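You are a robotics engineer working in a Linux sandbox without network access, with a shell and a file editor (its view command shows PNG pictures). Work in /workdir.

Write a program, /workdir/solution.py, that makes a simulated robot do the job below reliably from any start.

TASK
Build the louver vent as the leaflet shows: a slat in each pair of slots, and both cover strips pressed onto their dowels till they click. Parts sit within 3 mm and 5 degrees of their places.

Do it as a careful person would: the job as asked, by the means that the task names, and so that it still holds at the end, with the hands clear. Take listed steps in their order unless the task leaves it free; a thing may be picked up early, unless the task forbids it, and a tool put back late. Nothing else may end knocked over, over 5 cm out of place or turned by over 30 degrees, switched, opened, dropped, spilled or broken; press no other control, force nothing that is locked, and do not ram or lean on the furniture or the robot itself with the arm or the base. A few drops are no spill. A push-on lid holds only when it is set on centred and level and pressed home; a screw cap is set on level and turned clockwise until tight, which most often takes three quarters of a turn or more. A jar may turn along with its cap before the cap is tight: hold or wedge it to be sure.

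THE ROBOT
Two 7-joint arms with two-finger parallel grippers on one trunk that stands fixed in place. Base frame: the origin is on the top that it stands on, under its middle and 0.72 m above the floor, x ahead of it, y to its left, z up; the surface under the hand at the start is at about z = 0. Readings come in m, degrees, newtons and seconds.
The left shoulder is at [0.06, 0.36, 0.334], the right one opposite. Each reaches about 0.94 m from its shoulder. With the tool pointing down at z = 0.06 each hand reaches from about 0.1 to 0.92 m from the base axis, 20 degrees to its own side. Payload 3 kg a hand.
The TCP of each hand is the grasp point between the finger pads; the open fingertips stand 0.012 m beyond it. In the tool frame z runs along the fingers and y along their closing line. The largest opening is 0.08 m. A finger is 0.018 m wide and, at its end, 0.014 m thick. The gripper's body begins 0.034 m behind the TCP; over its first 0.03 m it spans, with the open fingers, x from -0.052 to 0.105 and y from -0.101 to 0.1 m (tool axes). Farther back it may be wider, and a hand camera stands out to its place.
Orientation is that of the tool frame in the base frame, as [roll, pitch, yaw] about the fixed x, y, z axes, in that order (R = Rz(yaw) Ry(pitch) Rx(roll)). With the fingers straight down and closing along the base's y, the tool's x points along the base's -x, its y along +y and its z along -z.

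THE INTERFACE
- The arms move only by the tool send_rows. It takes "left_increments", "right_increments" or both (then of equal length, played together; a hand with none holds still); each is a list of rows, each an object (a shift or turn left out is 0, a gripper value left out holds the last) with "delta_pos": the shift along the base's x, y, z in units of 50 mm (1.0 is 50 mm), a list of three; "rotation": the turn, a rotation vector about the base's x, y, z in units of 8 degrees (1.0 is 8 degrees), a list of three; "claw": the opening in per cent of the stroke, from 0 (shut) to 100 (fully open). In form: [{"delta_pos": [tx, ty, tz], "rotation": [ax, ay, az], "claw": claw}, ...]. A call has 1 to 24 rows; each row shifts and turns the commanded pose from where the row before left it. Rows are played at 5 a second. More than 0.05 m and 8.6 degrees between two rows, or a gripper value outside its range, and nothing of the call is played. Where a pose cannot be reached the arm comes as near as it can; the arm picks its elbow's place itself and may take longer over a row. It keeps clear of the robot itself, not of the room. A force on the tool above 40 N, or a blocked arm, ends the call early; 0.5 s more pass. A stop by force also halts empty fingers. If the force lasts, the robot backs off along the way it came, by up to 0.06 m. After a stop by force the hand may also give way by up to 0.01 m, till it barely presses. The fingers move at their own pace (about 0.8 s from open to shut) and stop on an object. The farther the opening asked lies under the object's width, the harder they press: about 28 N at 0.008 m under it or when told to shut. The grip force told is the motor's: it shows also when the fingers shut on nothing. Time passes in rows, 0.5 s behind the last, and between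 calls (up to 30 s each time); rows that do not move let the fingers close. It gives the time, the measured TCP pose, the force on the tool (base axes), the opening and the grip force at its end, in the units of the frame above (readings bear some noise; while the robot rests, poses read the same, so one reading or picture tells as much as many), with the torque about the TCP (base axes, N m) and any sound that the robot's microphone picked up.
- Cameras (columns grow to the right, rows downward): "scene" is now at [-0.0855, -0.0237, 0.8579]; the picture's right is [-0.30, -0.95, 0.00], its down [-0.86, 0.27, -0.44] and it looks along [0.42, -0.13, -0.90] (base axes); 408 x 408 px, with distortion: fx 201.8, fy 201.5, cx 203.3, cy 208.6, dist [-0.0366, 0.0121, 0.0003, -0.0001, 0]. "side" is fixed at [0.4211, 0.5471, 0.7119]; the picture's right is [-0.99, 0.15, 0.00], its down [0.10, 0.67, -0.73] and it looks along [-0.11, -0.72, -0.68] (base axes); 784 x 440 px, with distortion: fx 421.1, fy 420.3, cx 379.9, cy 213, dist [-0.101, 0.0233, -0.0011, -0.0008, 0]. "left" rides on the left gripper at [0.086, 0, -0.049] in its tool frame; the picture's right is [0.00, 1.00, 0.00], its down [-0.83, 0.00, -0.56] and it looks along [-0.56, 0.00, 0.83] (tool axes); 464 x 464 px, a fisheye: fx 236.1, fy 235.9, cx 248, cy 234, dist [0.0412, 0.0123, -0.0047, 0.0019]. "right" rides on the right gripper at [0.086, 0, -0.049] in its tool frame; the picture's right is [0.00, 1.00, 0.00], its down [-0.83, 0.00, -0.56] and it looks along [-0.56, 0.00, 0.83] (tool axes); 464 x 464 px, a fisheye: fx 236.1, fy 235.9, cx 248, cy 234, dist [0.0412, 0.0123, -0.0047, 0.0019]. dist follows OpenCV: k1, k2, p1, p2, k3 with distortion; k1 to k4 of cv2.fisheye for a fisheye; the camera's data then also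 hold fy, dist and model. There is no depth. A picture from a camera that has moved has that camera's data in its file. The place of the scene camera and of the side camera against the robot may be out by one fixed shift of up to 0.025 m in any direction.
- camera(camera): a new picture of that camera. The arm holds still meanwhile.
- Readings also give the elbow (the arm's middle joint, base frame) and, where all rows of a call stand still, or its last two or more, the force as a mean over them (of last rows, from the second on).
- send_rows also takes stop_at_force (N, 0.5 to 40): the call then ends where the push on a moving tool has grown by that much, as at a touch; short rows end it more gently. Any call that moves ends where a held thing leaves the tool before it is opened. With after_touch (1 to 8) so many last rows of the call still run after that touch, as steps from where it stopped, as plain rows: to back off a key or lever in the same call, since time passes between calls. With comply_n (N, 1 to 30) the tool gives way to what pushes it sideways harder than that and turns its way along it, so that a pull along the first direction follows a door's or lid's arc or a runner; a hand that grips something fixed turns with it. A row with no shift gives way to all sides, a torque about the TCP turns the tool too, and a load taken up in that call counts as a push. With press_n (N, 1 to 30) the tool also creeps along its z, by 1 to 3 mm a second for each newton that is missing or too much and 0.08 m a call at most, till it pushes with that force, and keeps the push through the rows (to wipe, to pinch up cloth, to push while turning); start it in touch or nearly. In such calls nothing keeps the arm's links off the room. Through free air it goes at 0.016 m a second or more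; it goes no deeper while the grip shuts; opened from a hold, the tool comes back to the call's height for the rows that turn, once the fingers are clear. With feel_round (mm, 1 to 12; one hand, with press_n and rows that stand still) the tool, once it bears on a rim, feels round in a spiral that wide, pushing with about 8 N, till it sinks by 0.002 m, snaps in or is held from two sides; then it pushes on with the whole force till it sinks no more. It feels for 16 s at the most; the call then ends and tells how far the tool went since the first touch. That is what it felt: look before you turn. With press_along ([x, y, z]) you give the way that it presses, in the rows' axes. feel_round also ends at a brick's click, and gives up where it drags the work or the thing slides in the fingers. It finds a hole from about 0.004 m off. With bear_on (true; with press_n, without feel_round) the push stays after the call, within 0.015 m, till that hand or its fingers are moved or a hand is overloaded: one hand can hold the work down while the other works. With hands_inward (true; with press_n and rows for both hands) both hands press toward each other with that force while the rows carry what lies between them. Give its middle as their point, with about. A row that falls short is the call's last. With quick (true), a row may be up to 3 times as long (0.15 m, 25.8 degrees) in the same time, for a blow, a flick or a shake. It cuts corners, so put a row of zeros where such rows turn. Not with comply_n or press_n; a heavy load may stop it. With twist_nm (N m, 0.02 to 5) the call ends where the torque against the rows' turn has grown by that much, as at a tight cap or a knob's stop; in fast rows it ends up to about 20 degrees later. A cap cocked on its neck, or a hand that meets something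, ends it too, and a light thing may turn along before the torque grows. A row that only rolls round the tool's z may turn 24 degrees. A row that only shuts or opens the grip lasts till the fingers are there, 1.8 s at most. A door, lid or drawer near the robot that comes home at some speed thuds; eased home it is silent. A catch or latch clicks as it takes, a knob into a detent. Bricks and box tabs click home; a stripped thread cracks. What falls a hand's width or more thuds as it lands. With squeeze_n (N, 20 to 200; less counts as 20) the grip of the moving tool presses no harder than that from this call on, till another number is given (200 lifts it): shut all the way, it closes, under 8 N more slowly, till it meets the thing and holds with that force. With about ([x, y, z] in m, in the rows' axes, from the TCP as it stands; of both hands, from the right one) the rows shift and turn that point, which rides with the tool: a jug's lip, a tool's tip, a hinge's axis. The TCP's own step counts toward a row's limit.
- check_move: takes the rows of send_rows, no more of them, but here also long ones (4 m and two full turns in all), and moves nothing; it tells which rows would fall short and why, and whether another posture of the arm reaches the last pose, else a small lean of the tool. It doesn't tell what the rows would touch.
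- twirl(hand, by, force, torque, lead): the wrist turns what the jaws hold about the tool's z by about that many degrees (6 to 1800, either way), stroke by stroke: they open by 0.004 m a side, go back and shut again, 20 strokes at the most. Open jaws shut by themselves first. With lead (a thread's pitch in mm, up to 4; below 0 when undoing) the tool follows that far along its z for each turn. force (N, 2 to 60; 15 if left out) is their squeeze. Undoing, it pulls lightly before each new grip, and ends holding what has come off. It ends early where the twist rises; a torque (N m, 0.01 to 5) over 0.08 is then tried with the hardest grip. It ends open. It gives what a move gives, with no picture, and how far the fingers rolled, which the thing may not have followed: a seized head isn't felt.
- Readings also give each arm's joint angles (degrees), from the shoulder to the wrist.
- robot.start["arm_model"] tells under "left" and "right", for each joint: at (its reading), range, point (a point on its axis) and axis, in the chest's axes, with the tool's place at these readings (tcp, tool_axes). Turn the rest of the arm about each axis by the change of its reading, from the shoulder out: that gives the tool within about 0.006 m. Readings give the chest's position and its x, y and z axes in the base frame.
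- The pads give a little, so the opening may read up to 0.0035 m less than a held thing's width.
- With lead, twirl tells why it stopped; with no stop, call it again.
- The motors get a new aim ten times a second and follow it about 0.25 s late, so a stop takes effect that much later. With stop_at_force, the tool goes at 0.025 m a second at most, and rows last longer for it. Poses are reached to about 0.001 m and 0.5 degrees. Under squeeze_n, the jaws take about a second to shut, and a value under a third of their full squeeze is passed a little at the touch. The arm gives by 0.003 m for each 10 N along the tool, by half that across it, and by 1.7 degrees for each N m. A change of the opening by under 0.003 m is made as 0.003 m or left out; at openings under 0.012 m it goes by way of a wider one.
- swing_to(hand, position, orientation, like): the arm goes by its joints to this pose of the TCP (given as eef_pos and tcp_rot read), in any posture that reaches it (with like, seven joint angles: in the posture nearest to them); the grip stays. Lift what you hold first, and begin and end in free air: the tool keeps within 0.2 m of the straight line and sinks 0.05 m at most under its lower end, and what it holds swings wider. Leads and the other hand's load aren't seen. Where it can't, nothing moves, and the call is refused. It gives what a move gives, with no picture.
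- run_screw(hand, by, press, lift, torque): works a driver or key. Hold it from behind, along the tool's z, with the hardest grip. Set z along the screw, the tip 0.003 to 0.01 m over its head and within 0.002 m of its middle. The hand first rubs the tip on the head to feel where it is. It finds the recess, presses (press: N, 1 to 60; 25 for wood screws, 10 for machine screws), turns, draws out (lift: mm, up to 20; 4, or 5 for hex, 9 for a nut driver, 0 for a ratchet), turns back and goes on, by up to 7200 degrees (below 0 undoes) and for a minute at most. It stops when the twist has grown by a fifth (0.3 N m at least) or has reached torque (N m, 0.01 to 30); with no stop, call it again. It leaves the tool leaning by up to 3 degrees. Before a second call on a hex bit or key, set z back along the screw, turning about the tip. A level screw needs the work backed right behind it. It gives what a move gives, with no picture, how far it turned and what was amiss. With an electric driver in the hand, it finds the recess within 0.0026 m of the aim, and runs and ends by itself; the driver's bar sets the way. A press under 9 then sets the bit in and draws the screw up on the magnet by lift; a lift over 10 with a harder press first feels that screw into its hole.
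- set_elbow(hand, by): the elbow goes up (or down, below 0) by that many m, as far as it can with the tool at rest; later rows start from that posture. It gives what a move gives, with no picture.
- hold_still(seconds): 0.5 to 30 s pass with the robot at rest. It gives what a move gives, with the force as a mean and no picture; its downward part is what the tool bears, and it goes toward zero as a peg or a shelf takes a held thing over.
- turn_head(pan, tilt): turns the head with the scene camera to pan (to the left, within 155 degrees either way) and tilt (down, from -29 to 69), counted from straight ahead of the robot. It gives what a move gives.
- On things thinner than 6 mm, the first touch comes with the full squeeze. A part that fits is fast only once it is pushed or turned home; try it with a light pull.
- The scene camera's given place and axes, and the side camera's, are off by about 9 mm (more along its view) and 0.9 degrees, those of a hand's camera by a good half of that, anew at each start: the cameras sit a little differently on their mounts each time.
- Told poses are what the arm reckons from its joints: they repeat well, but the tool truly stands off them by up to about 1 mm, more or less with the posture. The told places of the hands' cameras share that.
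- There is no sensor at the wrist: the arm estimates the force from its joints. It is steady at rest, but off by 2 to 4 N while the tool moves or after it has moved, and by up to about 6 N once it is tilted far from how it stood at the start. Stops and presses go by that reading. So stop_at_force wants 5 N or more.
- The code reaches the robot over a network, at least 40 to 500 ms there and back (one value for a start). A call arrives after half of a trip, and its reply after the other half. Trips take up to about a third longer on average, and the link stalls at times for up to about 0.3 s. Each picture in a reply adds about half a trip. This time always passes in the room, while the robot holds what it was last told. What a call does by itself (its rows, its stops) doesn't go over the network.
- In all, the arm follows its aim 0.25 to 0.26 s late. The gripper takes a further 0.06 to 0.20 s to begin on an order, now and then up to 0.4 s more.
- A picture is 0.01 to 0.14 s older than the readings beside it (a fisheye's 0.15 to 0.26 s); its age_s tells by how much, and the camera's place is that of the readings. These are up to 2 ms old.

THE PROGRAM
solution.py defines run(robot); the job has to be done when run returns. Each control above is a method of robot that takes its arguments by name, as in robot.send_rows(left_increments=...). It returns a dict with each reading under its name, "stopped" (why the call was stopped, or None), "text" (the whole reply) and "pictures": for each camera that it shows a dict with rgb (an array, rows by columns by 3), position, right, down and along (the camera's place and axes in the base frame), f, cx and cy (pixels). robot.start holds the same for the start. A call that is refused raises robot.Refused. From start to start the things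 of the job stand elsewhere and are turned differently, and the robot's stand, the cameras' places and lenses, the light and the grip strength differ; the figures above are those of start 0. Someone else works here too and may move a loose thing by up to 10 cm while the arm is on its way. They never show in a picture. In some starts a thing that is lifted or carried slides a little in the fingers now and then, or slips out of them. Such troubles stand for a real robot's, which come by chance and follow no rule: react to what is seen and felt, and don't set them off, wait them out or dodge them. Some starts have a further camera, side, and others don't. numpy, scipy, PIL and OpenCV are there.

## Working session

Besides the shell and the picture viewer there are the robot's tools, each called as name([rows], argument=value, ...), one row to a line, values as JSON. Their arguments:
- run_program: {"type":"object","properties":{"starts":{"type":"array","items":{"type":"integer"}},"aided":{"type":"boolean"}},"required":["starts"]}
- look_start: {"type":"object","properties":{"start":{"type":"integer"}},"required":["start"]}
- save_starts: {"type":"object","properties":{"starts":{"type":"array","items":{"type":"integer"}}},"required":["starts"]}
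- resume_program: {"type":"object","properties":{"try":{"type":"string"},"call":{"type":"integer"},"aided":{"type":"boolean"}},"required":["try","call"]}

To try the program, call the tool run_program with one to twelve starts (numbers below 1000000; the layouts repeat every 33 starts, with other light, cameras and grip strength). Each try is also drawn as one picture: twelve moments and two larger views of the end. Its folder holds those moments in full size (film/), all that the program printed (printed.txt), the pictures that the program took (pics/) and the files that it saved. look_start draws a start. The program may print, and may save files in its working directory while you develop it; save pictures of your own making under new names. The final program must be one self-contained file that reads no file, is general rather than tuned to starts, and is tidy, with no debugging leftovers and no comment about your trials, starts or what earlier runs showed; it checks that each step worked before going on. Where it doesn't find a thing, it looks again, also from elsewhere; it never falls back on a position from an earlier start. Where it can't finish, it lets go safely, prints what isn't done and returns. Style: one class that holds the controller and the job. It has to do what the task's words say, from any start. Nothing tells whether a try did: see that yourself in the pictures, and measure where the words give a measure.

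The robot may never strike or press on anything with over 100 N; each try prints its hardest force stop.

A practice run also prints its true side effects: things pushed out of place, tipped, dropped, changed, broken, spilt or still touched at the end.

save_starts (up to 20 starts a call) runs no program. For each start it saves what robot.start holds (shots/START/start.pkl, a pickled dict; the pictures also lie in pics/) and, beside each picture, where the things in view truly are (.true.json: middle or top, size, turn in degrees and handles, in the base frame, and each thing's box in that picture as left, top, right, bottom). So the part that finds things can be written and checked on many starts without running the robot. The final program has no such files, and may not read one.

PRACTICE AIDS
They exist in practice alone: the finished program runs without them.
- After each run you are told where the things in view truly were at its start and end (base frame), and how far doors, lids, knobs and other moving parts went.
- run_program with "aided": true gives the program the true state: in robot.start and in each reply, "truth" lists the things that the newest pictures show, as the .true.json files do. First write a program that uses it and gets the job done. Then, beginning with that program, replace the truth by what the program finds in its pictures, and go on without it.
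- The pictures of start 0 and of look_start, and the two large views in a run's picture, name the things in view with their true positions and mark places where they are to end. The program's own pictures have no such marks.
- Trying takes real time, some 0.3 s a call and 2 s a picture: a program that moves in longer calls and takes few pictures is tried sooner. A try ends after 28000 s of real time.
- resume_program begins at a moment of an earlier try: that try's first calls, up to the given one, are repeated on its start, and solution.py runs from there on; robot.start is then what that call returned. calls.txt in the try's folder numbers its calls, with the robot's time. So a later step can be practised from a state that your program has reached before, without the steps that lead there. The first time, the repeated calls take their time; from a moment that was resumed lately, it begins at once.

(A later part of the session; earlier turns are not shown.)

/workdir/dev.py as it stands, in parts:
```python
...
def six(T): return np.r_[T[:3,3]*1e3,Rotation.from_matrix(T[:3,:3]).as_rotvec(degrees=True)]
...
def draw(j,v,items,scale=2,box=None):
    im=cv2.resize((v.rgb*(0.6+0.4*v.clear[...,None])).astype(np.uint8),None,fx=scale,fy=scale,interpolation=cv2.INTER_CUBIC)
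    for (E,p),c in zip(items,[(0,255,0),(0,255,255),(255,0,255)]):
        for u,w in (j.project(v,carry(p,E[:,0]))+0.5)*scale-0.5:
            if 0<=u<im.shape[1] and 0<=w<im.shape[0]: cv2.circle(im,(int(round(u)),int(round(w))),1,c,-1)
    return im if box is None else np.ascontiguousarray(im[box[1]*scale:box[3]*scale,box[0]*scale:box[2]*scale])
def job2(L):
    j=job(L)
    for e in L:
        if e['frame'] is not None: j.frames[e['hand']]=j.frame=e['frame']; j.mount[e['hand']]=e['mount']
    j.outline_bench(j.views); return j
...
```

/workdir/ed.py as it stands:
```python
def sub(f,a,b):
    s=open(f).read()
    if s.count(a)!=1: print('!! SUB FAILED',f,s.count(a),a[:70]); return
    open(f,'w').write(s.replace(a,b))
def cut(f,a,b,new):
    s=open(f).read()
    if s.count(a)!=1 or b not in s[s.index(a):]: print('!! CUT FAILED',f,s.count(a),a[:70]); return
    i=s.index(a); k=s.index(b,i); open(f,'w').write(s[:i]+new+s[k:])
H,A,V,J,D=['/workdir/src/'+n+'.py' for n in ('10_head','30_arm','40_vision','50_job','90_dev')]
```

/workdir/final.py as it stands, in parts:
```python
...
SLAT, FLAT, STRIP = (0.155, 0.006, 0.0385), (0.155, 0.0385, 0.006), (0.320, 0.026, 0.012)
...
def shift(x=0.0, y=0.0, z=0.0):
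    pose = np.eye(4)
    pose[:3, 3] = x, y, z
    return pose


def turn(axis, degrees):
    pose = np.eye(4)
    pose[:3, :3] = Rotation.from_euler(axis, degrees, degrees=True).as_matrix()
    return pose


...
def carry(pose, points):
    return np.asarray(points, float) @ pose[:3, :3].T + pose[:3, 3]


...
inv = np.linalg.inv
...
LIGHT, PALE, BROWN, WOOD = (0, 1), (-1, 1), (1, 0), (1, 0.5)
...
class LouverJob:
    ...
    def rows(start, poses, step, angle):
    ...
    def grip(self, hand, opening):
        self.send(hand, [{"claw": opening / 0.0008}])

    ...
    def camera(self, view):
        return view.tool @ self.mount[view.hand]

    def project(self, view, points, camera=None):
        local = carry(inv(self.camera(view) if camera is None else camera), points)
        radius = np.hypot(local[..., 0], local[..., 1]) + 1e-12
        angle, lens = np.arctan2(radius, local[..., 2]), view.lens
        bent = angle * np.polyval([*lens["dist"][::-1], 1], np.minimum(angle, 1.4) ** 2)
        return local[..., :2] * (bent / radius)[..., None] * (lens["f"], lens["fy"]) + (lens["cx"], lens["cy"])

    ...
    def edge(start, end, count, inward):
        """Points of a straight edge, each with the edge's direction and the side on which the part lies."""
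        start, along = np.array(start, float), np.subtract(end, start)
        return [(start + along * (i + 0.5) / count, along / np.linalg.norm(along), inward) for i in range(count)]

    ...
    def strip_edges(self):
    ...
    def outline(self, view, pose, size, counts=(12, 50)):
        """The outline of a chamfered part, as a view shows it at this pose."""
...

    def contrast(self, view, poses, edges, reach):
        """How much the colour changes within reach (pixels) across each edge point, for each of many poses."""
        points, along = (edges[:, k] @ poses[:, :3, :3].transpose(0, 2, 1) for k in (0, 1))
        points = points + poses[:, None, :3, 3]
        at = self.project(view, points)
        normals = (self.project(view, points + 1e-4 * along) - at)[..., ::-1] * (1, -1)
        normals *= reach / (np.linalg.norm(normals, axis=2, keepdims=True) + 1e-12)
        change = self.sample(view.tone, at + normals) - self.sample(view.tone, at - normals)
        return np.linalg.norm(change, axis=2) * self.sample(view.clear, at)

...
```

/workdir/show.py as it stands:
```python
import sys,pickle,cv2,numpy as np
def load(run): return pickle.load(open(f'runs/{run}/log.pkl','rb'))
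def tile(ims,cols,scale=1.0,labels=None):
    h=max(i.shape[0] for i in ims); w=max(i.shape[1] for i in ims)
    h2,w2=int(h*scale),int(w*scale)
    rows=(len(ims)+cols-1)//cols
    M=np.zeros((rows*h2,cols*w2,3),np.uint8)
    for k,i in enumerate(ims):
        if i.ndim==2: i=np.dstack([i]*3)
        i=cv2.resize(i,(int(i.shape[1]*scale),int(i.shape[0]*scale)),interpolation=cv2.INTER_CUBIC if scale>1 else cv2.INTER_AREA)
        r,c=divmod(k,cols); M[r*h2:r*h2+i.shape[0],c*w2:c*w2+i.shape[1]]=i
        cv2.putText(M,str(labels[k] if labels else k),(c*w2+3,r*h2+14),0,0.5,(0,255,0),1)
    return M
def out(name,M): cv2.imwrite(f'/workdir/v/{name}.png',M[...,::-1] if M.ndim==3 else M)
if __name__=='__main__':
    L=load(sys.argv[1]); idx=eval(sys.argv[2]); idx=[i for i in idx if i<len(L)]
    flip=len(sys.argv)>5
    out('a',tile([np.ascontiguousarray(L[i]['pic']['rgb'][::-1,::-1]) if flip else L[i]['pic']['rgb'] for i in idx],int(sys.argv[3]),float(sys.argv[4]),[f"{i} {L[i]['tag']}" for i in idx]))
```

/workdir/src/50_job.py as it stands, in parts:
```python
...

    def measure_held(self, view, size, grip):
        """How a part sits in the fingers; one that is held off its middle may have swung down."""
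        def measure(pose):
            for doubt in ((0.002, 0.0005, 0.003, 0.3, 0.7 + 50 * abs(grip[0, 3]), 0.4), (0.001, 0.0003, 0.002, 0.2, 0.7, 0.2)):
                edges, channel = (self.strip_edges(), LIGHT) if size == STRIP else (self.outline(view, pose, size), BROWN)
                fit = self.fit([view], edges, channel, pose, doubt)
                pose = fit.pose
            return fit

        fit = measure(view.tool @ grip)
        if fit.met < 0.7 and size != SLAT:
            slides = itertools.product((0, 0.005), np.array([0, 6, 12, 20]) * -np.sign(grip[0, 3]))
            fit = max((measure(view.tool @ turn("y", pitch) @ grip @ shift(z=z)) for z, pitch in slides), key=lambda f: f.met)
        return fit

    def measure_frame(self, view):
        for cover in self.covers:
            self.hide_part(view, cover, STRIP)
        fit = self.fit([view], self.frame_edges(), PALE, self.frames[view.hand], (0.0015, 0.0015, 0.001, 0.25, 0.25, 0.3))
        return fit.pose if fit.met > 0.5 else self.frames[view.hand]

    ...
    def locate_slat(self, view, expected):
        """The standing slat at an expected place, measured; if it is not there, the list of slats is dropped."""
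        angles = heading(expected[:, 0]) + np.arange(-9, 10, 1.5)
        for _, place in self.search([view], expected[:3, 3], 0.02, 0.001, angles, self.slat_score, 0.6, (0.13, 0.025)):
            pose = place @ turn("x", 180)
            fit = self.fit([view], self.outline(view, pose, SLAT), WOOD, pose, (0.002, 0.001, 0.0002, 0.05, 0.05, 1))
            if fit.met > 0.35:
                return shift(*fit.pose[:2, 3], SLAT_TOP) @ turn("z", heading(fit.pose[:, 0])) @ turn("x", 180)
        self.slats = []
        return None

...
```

View /workdir/v/a.png

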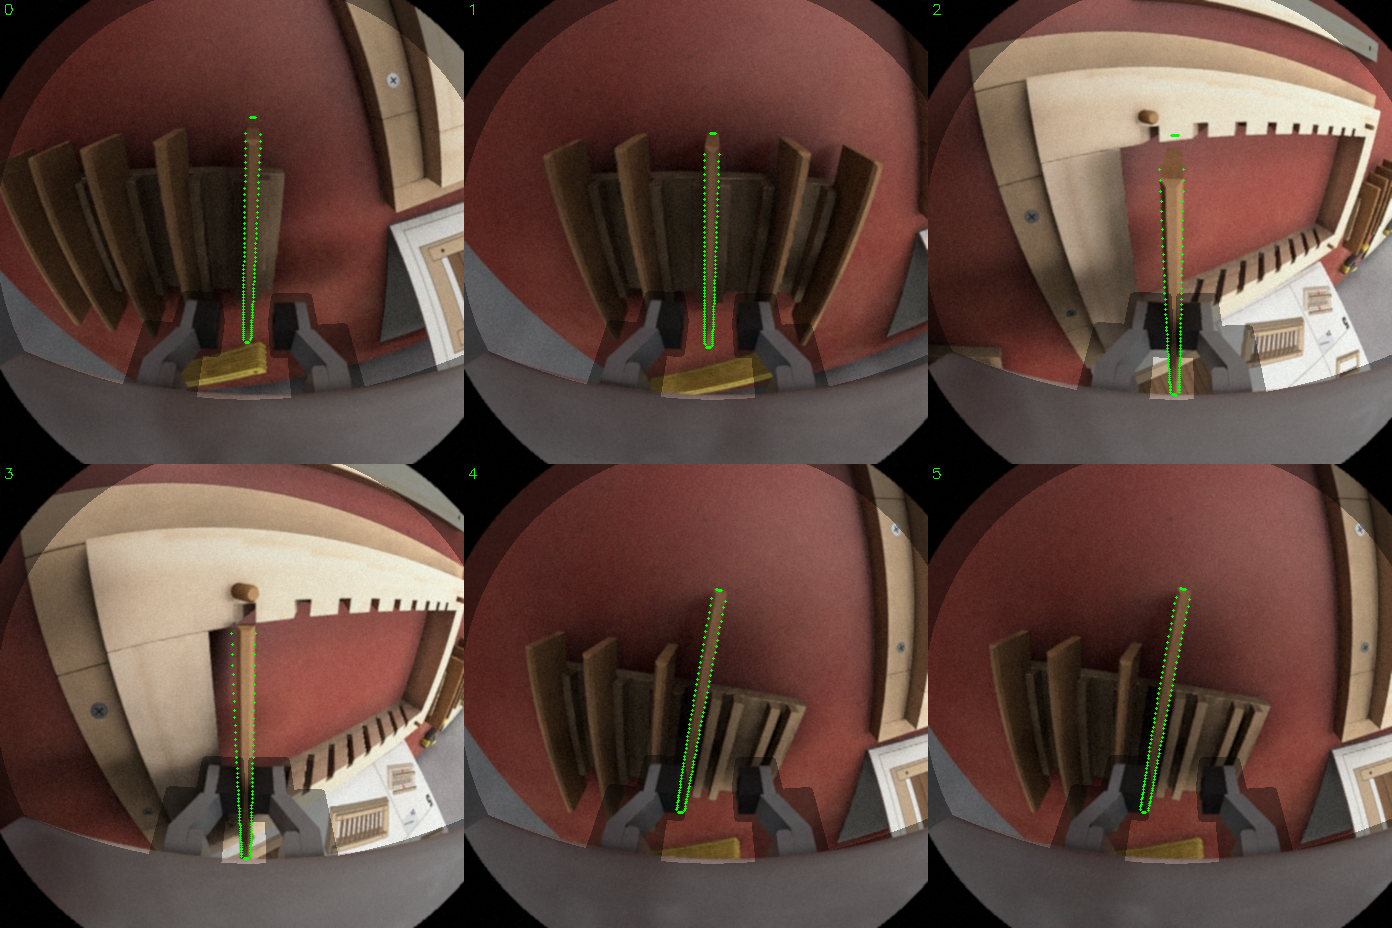

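```bash
cd /workdir && cat > e2.py <<'E'
from ed import *
sub(V,'''    def contrast(self, view''','''    def near_outline(self, view, pose, size):
        """The outline of a part without the end that lies away from the camera."""
        edges = self.outline(view, pose, size)
        return edges[edges[:, 2, 0] <= 0]

    def contrast(self, view''')
cut(J,'    def measure_held(self','    def measure_frame(','''    def measure_held(self, view, size, grip):
        """How a part sits in the fingers; it may have slid, and swung down if it is held off its middle."""
        def measure(pose):
            for doubt in ((0.002, 0.0005, 0.003, 0.3, 0.7 + 50 * abs(grip[0, 3]), 0.4), (0.001, 0.0003, 0.002, 0.2, 0.7, 0.2)):
                edges, channel = (self.strip_edges(), LIGHT) if size == STRIP else (self.near_outline(view, pose, size), BROWN)
                fit = self.fit([view], edges, channel, pose, doubt)
                pose = fit.pose
            return fit

        fit = measure(view.tool @ grip)
        if fit.met < 0.7:
            pitches = (0, -5, 5) if size == SLAT else np.array([0, 6, 12, 20]) * -np.sign(grip[0, 3])
            slides = itertools.product(pitches, (0, -0.007, 0.007), (0, 0.005, -0.005))
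            fit = max((measure(view.tool @ turn("y", pitch) @ grip @ shift(x, 0, z)) for pitch, x, z in slides), key=lambda f: f.met)
        return fit

''')
sub(J,'''            pose = place @ turn("x", 180)
            fit = self.fit([view], self.outline(view, pose, SLAT), WOOD, pose, (0.002, 0.001, 0.0002, 0.05, 0.05, 1))
''','''            poses, doubt = [place @ turn("x", 180) @ shift(x) for x in (0, -0.007, 0.007)], (0.002, 0.001, 0.0002, 0.05, 0.05, 1)
            fit = max((self.fit([view], self.outline(view, pose, SLAT), WOOD, pose, doubt) for pose in poses), key=lambda f: f.met)
''')
E
python3 e2.py; cat > held.py <<'E'
from dev import *
rng=np.random.default_rng(1)
def err(e,p):
    T=[t for t in e['truth'] if t['name']=='louver slat']; c=carry(p,(0,0,SLAT[2]/2))
    t=min(T,key=lambda t:np.linalg.norm(np.array(t['centre'])-c)); return (c-np.array(t['centre']))@p[:3,:3]*1e3
for run in sys.argv[1:]:
    L=load(run); j=job2(L); rows=[]; loc=[]
    for i,e in enumerate(L):
        if e['tag']=='present' and 0.004<e['opening']<0.008 and e['fits'] and len(rows)<6:
            v=V(j,e); g=inv(v.tool)@e['fits'][0][1]; f=j.measure_held(v,SLAT,g)
            d=[]
            for _ in range(2):
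                q=j.measure_held(v,SLAT,inv(v.tool)@f.pose@shift(rng.uniform(-.009,.009),0,rng.uniform(-.005,.005))@turn('y',rng.uniform(-4,4)))
                s=six(inv(f.pose)@q.pose); d.append(f"{q.met:.2f}({s[0]:.1f},{s[2]:.1f},{s[4]:.1f})")
            rows.append(f"   #{i} was {e['fits'][1][3]:.2f} now {f.met:.2f} err {np.round(err(e,f.pose),1)} {' '.join(d)}")
        if e['tag']=='fetch' and abs(e['opening']-0.026)<0.002 and e['fits'] and len(loc)<9:
            v=V(j,e); p=j.locate_slat(v,e['fits'][0][1]); loc.append('x' if p is None else f"{err(e,p)[0]:.1f}/{err(e,e['fits'][0][2])[0]:.1f}")
    print(run,' '.join(loc)); print('\n'.join(rows))
E
python3 held.py 022_start10 018_start9 018_start23 018_start13 021_start3 2>&1 | cut -c1-150
```

```text
022_start10 -1.7/4.3 -0.4/-0.4 -0.5/-0.5 -1.7/5.8 -1.7/-1.7 -1.6/-1.5 -1.5/-1.5 -1.5/-1.5 -1.8/-1.7
   #28 was 0.50 now 0.91 err [-0.2  0.1 -0.5] 0.82(0.6,1.7,-2.6) 0.92(0.1,0.5,-0.6)
018_start9 0.1/0.1 -0.2/-0.2 0.0/0.0 0.1/0.1 -0.5/-0.4 0.5/0.6 0.7/0.7 1.1/1.1 -0.0/-0.0
   #11 was 0.97 now 0.97 err [ 0.5 -1.2  1.2] 0.97(-0.3,0.3,0.6) 0.98(-0.2,0.0,0.5)
   #15 was 0.95 now 0.95 err [ 0.8 -0.6  0.1] 0.93(0.4,0.2,-0.9) 0.96(0.4,-0.8,-0.7)
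   #19 was 0.93 now 0.93 err [ 0.4 -0.9 -1.2] 0.78(-1.0,1.2,1.9) 0.72(-1.8,2.4,3.3)
   #23 was 1.00 now 1.00 err [-0.1 -0.7  1.2] 1.00(-0.2,0.6,0.2) 0.95(-1.4,1.4,2.7)
   #27 was 0.98 now 0.98 err [ 1.1 -0.8 -0.9] 0.88(-0.4,0.1,0.7) 1.00(0.5,-0.3,-1.0)
   #31 was 1.00 now 1.00 err [-0.2 -1.6  0.8] 1.00(-0.1,0.4,0.2) 1.00(0.6,-0.2,-1.1)
018_start23 -0.6/-0.6 -0.0/-0.0 0.3/0.3 -0.4/-0.3 -0.2/-0.1 0.5/0.5 0.2/0.2 0.3/0.3 0.9/1.0
   #11 was 0.75 now 0.92 err [-0.4  0.3 -2.6] 0.92(-1.3,1.4,2.3) 0.92(-1.2,1.8,2.0)
   #15 was 0.89 now 0.90 err [ 0.2  0.1 -1.8] 0.95(-2.9,4.6,5.5) 0.94(-1.1,1.3,2.0)
   #19 was 0.89 now 0.92 err [ 0.2  0.7 -2.6] 0.94(-1.5,1.6,2.7) 0.95(-2.3,3.9,4.0)
   #23 was 0.79 now 0.82 err [-0.6  0.2 -0.2] 0.85(-0.6,0.4,1.1) 0.81(1.0,0.1,-1.7)
   #27 was 0.95 now 0.94 err [-0.2  0.3 -1.5] 0.97(-1.4,2.1,2.5) 0.98(-1.9,2.3,3.4)
   #31 was 0.87 now 0.87 err [-0.7  0.5  0.5] 0.94(-2.6,4.0,4.6) 0.91(-6.0,3.3,3.4)
018_start13 0.3/0.3 0.7/0.7 0.0/0.0 -0.8/-0.8 -0.7/-0.6 0.2/0.2 -1.3/-1.2 -0.5/-0.5 -0.3/-0.3
   #11 was 0.93 now 0.93 err [-0.1 -1.2  1.3] 0.92(-0.7,1.3,1.1) 0.93(-1.1,1.6,1.9)
   #15 was 0.91 now 0.91 err [-0.1  0.1 -0.9] 0.92(1.6,-2.6,-2.5) 0.93(-1.2,1.0,2.1)
   #19 was 0.79 now 0.80 err [-0.1  0.9 -0. ] 0.77(0.4,-0.7,-0.7) 0.83(-0.2,0.3,0.3)
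   #23 was 0.87 now 0.87 err [0.  1.  0.6] 0.98(-0.3,2.1,3.3) 0.87(0.0,0.1,-0.0)
   #27 was 0.97 now 0.98 err [-0.8  0.6  0.7] 1.00(-1.1,1.6,2.0) 0.88(0.7,-1.1,-1.1)
   #31 was 0.83 now 0.83 err [-0.6  0.2 -0. ] 0.87(-1.1,1.7,1.8) 0.87(-0.9,1.5,1.6)
021_start3 0.2/0.2 0.5/0.5 -0.7/-0.7 -0.6/-0.6 -0.3/-0.3 -0.4/-0.4 0.2/0.2
   #29 was 1.00 now 1.00 err [ 0.1  0.1 -0.3] 1.00(0.5,-0.9,-1.4) 1.00(-0.1,0.1,0.2)
   #33 was 0.88 now 0.88 err [-0.2 -0.7 -0. ] 0.90(-0.8,1.3,1.4) 0.89(0.2,-0.3,-0.3)
   #48 was 0.84 now 0.84 err [-0.6 -0.4  1.3] 0.86(-1.1,0.9,2.7) 0.84(-0.8,-0.5,1.0)
   #52 was 1.00 now 1.00 err [-0.9 -0.4  0.1] 1.00(-0.6,0.8,0.9) 1.00(-1.2,1.6,2.0)
   #68 was 0.85 now 0.85 err [-0.5 -0.4  0.9] 0.89(1.3,-0.8,-2.6) 0.83(0.4,-2.0,-2.0)
```

```bash
cd /workdir && cat > slides.py <<'E'
from dev import *
import glob
for d in sorted(glob.glob('runs/0[12]*_start*')):
    run=os.path.basename(d)
    if run<'013' or not os.path.exists(d+'/log.pkl'): continue
    L=load(run); out_=[]; n=0
    for i,e in enumerate(L):
        if e['tag'] in('present','insert_slat','held') and 0.004<e['opening']<0.008 and e.get('fits') and e['truth']:
            p0,p1=e['fits'][0][1],e['fits'][min(1,len(e['fits'])-1)][2]; c=carry(p0,(0,0,SLAT[2]/2))
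            T=[t for t in e['truth'] if t['name']=='louver slat']
            if not T: continue
            t=min(T,key=lambda t:np.linalg.norm(np.array(t['centre'])-c)); n+=1
            ext=abs(p0[2,2])*SLAT[2]+abs(p0[2,1])*SLAT[1]+abs(p0[2,0])*SLAT[0]
            pitch=math.degrees((t['foot_top_z'][1]-t['foot_top_z'][0]-ext)/SLAT[0]/abs(p0[2,2]))
            d0=(np.array(t['centre'])-c)@p0[:3,:3]*1e3; s=six(inv(p0)@p1)
            if abs(pitch)>1.2 or np.abs(d0).max()>2.2: out_.append(f"#{i} true d={np.round(d0,1)} |pitch|={pitch:.1f} fit=({s[0]:.1f},{s[2]:.1f},{s[4]:.1f})")
    if n: print(run,n,'\n      '.join(out_))
E
python3 slides.py
```

```text
017_start1 3 
018_start10 4 
018_start13 9 
018_start23 9 
018_start9 9 
020_start1 3 
021_start1 5 
021_start3 5 #29 true d=[-2.7 -0.1 -0.2] |pitch|=0.6 fit=(-2.5,-0.5,-0.2)
      #48 true d=[-2.2  0.4 -1.3] |pitch|=0.1 fit=(-2.9,-0.0,-0.1)
      #68 true d=[-2.3  0.4 -0.9] |pitch|=-0.1 fit=(-2.7,-0.0,-0.2)
022_start1 15 #25 true d=[ 0.1  0.9 -0.2] |pitch|=2.8 fit=(0.8,-1.9,0.6)
      #47 true d=[-0.2 -1.1 -6.3] |pitch|=11.3 fit=(2.0,-6.2,2.3)
      #48 true d=[-2.9  0.1 -0.3] |pitch|=9.7 fit=(-1.2,-1.1,0.7)
      #49 true d=[-2.  -0.1 -1.3] |pitch|=12.1 fit=(0.3,-3.2,1.4)
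      #50 true d=[-2.6 -0.7  1.2] |pitch|=12.5 fit=(-0.7,-1.3,0.3)
      #59 true d=[-3.   0.9  0.5] |pitch|=17.6 fit=(-2.7,0.8,-0.3)
      #60 true d=[ 0.3  0.6 -0.9] |pitch|=17.4 fit=(0.2,-0.2,-0.2)
      #61 true d=[-0.3  0.9 -0.5] |pitch|=16.6 fit=(-0.1,3.8,-0.2)
022_start10 1 #28 true d=[-6.4  0.1  0.2] |pitch|=-0.4 fit=(-1.1,-1.0,-1.0)
```

```bash
cd /workdir && python3 - <<'E'
from dev import *
ims=[];lab=[]
for run,ii in (('018_start9',(11,19,31)),('018_start23',(11,23,31)),('018_start13',(11,19,31)),('021_start3',(29,33)),('022_start1',(24,25,47,59)),('022_start10',(28,))):
    L=load(run); j=job2(L)
    for i in ii:
        e=L[i]; v=V(j,e); p=e['fits'][min(1,len(e['fits'])-1)][2]
        u,w=np.clip(j.project(v,carry(p,(0.0775,0,0))).round().astype(int),80,380)
        E=np.array(j.edge((0.076,-0.003,0),(0.076,0.003,0),3,(-1,0,0))+j.edge((0.0775,-0.003,0.037),(0.0775,0.003,0.037),3,(-1,0,0)))
        ims.append(draw(j,v,[(E,p)],2,(u-40,w-70,u+40,w+70))); lab.append(f"{run[9:]}#{i}")
out('a',tile(ims,8,1.0,lab))
E
```

```text
(no output)
```

View /workdir/v/a.png

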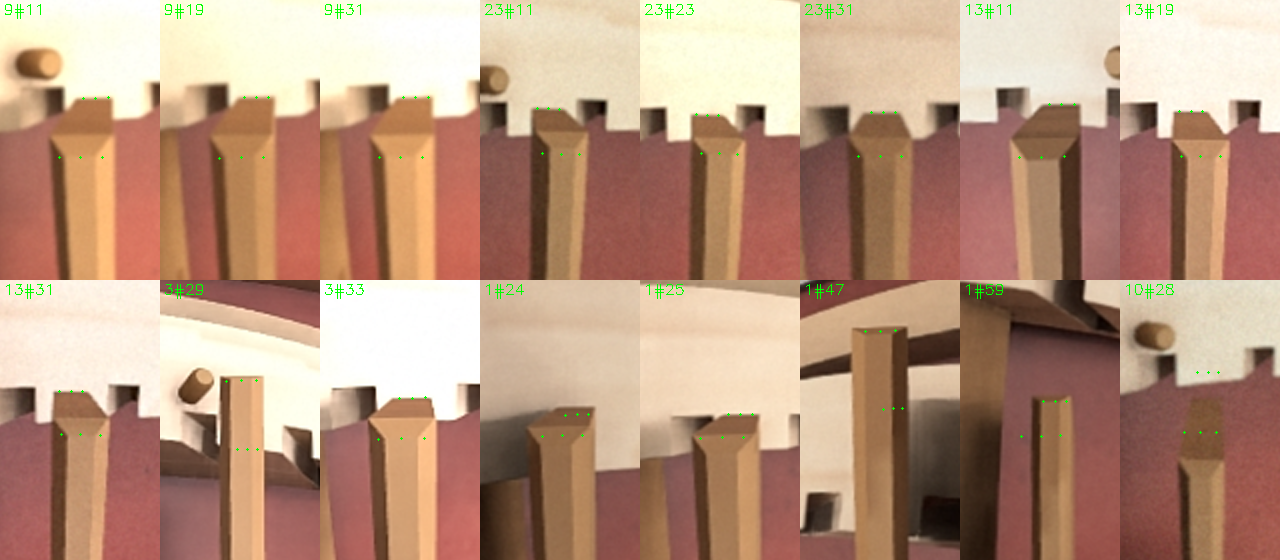

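```bash
cd /workdir && cat > ent.py <<'E'
from dev import *
for run in sys.argv[1:]:
    L=load(run); j=job2(L); o=[]
    for i,e in enumerate(L):
        if e['tag']=='entered' and e['fits']:
            v=V(j,e); held=e['fits'][0][1]; E=j.outline(v,held,SLAT); E=E[E[:,2,0]==0]
            fs=[j.fit([v],E,BROWN,held@turn('y',p),(0.0001,0.0003,0.001,0.2,1.5,0.2)) for p in (0,-4,4)]
            b=max(fs,key=lambda f:f.met)
            c=carry(held,(0,0,SLAT[2]/2)); t=min([t for t in e['truth'] if t['name']=='louver slat'],key=lambda t:np.linalg.norm(np.array(t['centre'])-c))
            ext=abs(held[2,2])*SLAT[2]+abs(held[2,1])*SLAT[1]+abs(held[2,0])*SLAT[0]
            tp=math.degrees((t['foot_top_z'][1]-t['foot_top_z'][0]-ext)/SLAT[0]/abs(held[2,2]))
            E2=j.outline(v,held,SLAT); E2=E2[E2[:,2,0]>=0]
            fs=[j.fit([v],E2,BROWN,held@turn('y',p),(0.0001,0.0003,0.001,0.2,1.5,0.2)) for p in (0,-4,4)]
            o.append(f"#{i} true {tp:.1f} ran {e['fits'][0][3]:.2f}/{six(inv(held)@e['fits'][0][2])[4]:.1f} "+' '.join(f"{f.met:.2f}/{six(inv(held)@f.pose)[4]:.1f}" for f in fs))
    print(run); print('\n'.join(o[:9]))
E
python3 ent.py 022_start10 022_start1 018_start23 018_start9 | cut -c1-100; grep -h "entered: short" runs/022*/events.txt | head -8
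```

```text
022_start10
#29 true 12.6 ran 0.59/-0.0 0.59/-0.0 0.00/-4.8 0.62/0.9
022_start1
#12 true 0.1 ran 0.79/0.1 0.79/0.1 0.00/-1.6 0.79/0.4
#16 true 0.2 ran 0.78/-0.0 0.76/-0.0 0.00/-2.6 0.75/0.3
#20 true 0.2 ran 0.94/-0.0 0.94/-0.0 0.00/-2.6 0.92/0.4
#24 true 2.4 ran 0.75/-0.4 0.73/-0.3 0.00/-3.6 0.50/2.9
#26 true 0.1 ran 0.75/1.1 0.83/1.1 0.00/-3.1 0.25/2.2
018_start23
#12 true -0.2 ran 0.92/0.0 0.92/0.1 0.67/-1.8 0.92/0.6
#16 true -0.3 ran 0.92/1.0 0.73/-0.8 0.00/-3.0 0.66/1.8
#20 true 0.1 ran 0.79/-0.2 0.79/-0.4 0.00/-2.7 0.82/1.5
#24 true 0.2 ran 0.83/0.4 0.67/0.2 0.82/-0.8 0.42/1.1
#28 true -0.2 ran 0.97/0.2 0.97/0.1 0.89/-1.8 0.97/0.6
#32 true 0.1 ran 0.00/0.7 0.00/0.5 0.00/-1.1 0.00/1.7
#36 true 0.1 ran 0.00/0.4 0.00/0.3 0.00/-2.2 0.00/1.9
#40 true 0.1 ran 0.00/0.6 0.00/0.5 0.00/-1.1 0.00/1.9
#44 true 0.7 ran 0.00/0.6 0.00/0.4 0.00/-1.6 0.00/2.0
018_start9
#12 true 0.3 ran 0.00/0.8 0.00/0.6 0.00/-3.0 0.00/2.0
#16 true -0.2 ran 0.00/0.4 0.00/0.3 0.00/-2.8 0.00/1.7
#20 true -0.3 ran 0.00/-0.8 0.00/-0.6 0.00/-2.3 0.00/1.1
#24 true -0.3 ran 0.00/0.3 0.00/0.2 0.00/-2.2 0.00/1.7
#28 true 0.3 ran 0.00/-0.5 0.00/-0.3 0.00/-2.3 0.00/1.2
#32 true -0.1 ran 0.00/0.6 0.00/0.5 0.00/-3.1 0.00/2.0
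#36 true 1.8 ran 0.00/0.2 0.00/0.1 0.00/-2.4 0.00/2.3
#40 true -0.1 ran 0.00/0.1 0.00/0.1 0.00/-2.1 0.00/2.3
#44 true 2.3 ran 0.00/-0.3 0.00/-0.2 0.00/-2.5 0.00/2.0
      entered: short [ 0.   0.2 -0.6]
      entered: short [-0.1 -0.4 -0.7]
      entered: short [-0.5  0.3 -0.3]
      entered: short [-0.8  2.  -3.3]
      entered: short [ 0.2  1.5 -1.8]
      entered: short [ 0.3  0.9 -1.1]
```

```bash
cd /workdir && cat > ent2.py <<'E'
from dev import *
ims=[];lab=[]
for run in sys.argv[1:]:
    L=load(run); j=job2(L); o=[]
    for i,e in enumerate(L):
        if e['tag']=='entered' and e['fits']:
            h=e['hand']; R=e['tool'][:3,:3]; p=L[i-1]
            tq=(np.array(e['state'][h+'_ft_torque'])-p['state'][h+'_ft_torque'])@R; F=(np.array(e['state'][h+'_contact_force'])-p['state'][h+'_contact_force'])@R
            o.append(f"#{i} {tq[1]:.2f}/{F[2]:.0f}")
            if (run,i) in (('022_start10',29),('022_start1',24),('022_start1',20),('018_start9',44)):
                held=e['fits'][0][1]; v=V(j,e); u,w=np.clip(j.project(v,carry(held,(0.0775,0,0))).round().astype(int),80,380)
                for x in (p,e): ims.append(draw(j,V(j,x),[],2,(u-40,w-60,u+40,w+130))); lab.append(f"{run[9:]}#{i}")
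    print(run,' '.join(o))
out('a',tile(ims,8,1.0,lab))
E
python3 ent2.py 022_start10 022_start1 018_start23 018_start9 018_start13
```

```text
022_start10 #29 -0.17/-2
022_start1 #12 -0.09/-2 #16 -0.13/-3 #20 -0.16/-0 #24 0.16/-8 #26 -0.22/-5
018_start23 #12 0.26/-4 #16 0.22/-9 #20 -0.04/-7 #24 -0.18/-4 #28 -0.02/-4 #32 -0.02/1 #36 -0.01/-0 #40 -0.18/-2 #44 0.18/0
018_start9 #12 -0.06/-1 #16 -0.04/-1 #20 -0.15/-5 #24 0.16/-1 #28 -0.09/-2 #32 0.16/1 #36 -0.17/-6 #40 -0.04/-2 #44 -0.39/-7
018_start13 #12 -0.08/-1 #16 -0.01/-3 #20 -0.07/-1 #24 0.22/-6 #28 -0.11/-3 #32 -0.04/-4 #36 0.18/-2 #40 0.22/-5 #45 0.29/-2
```

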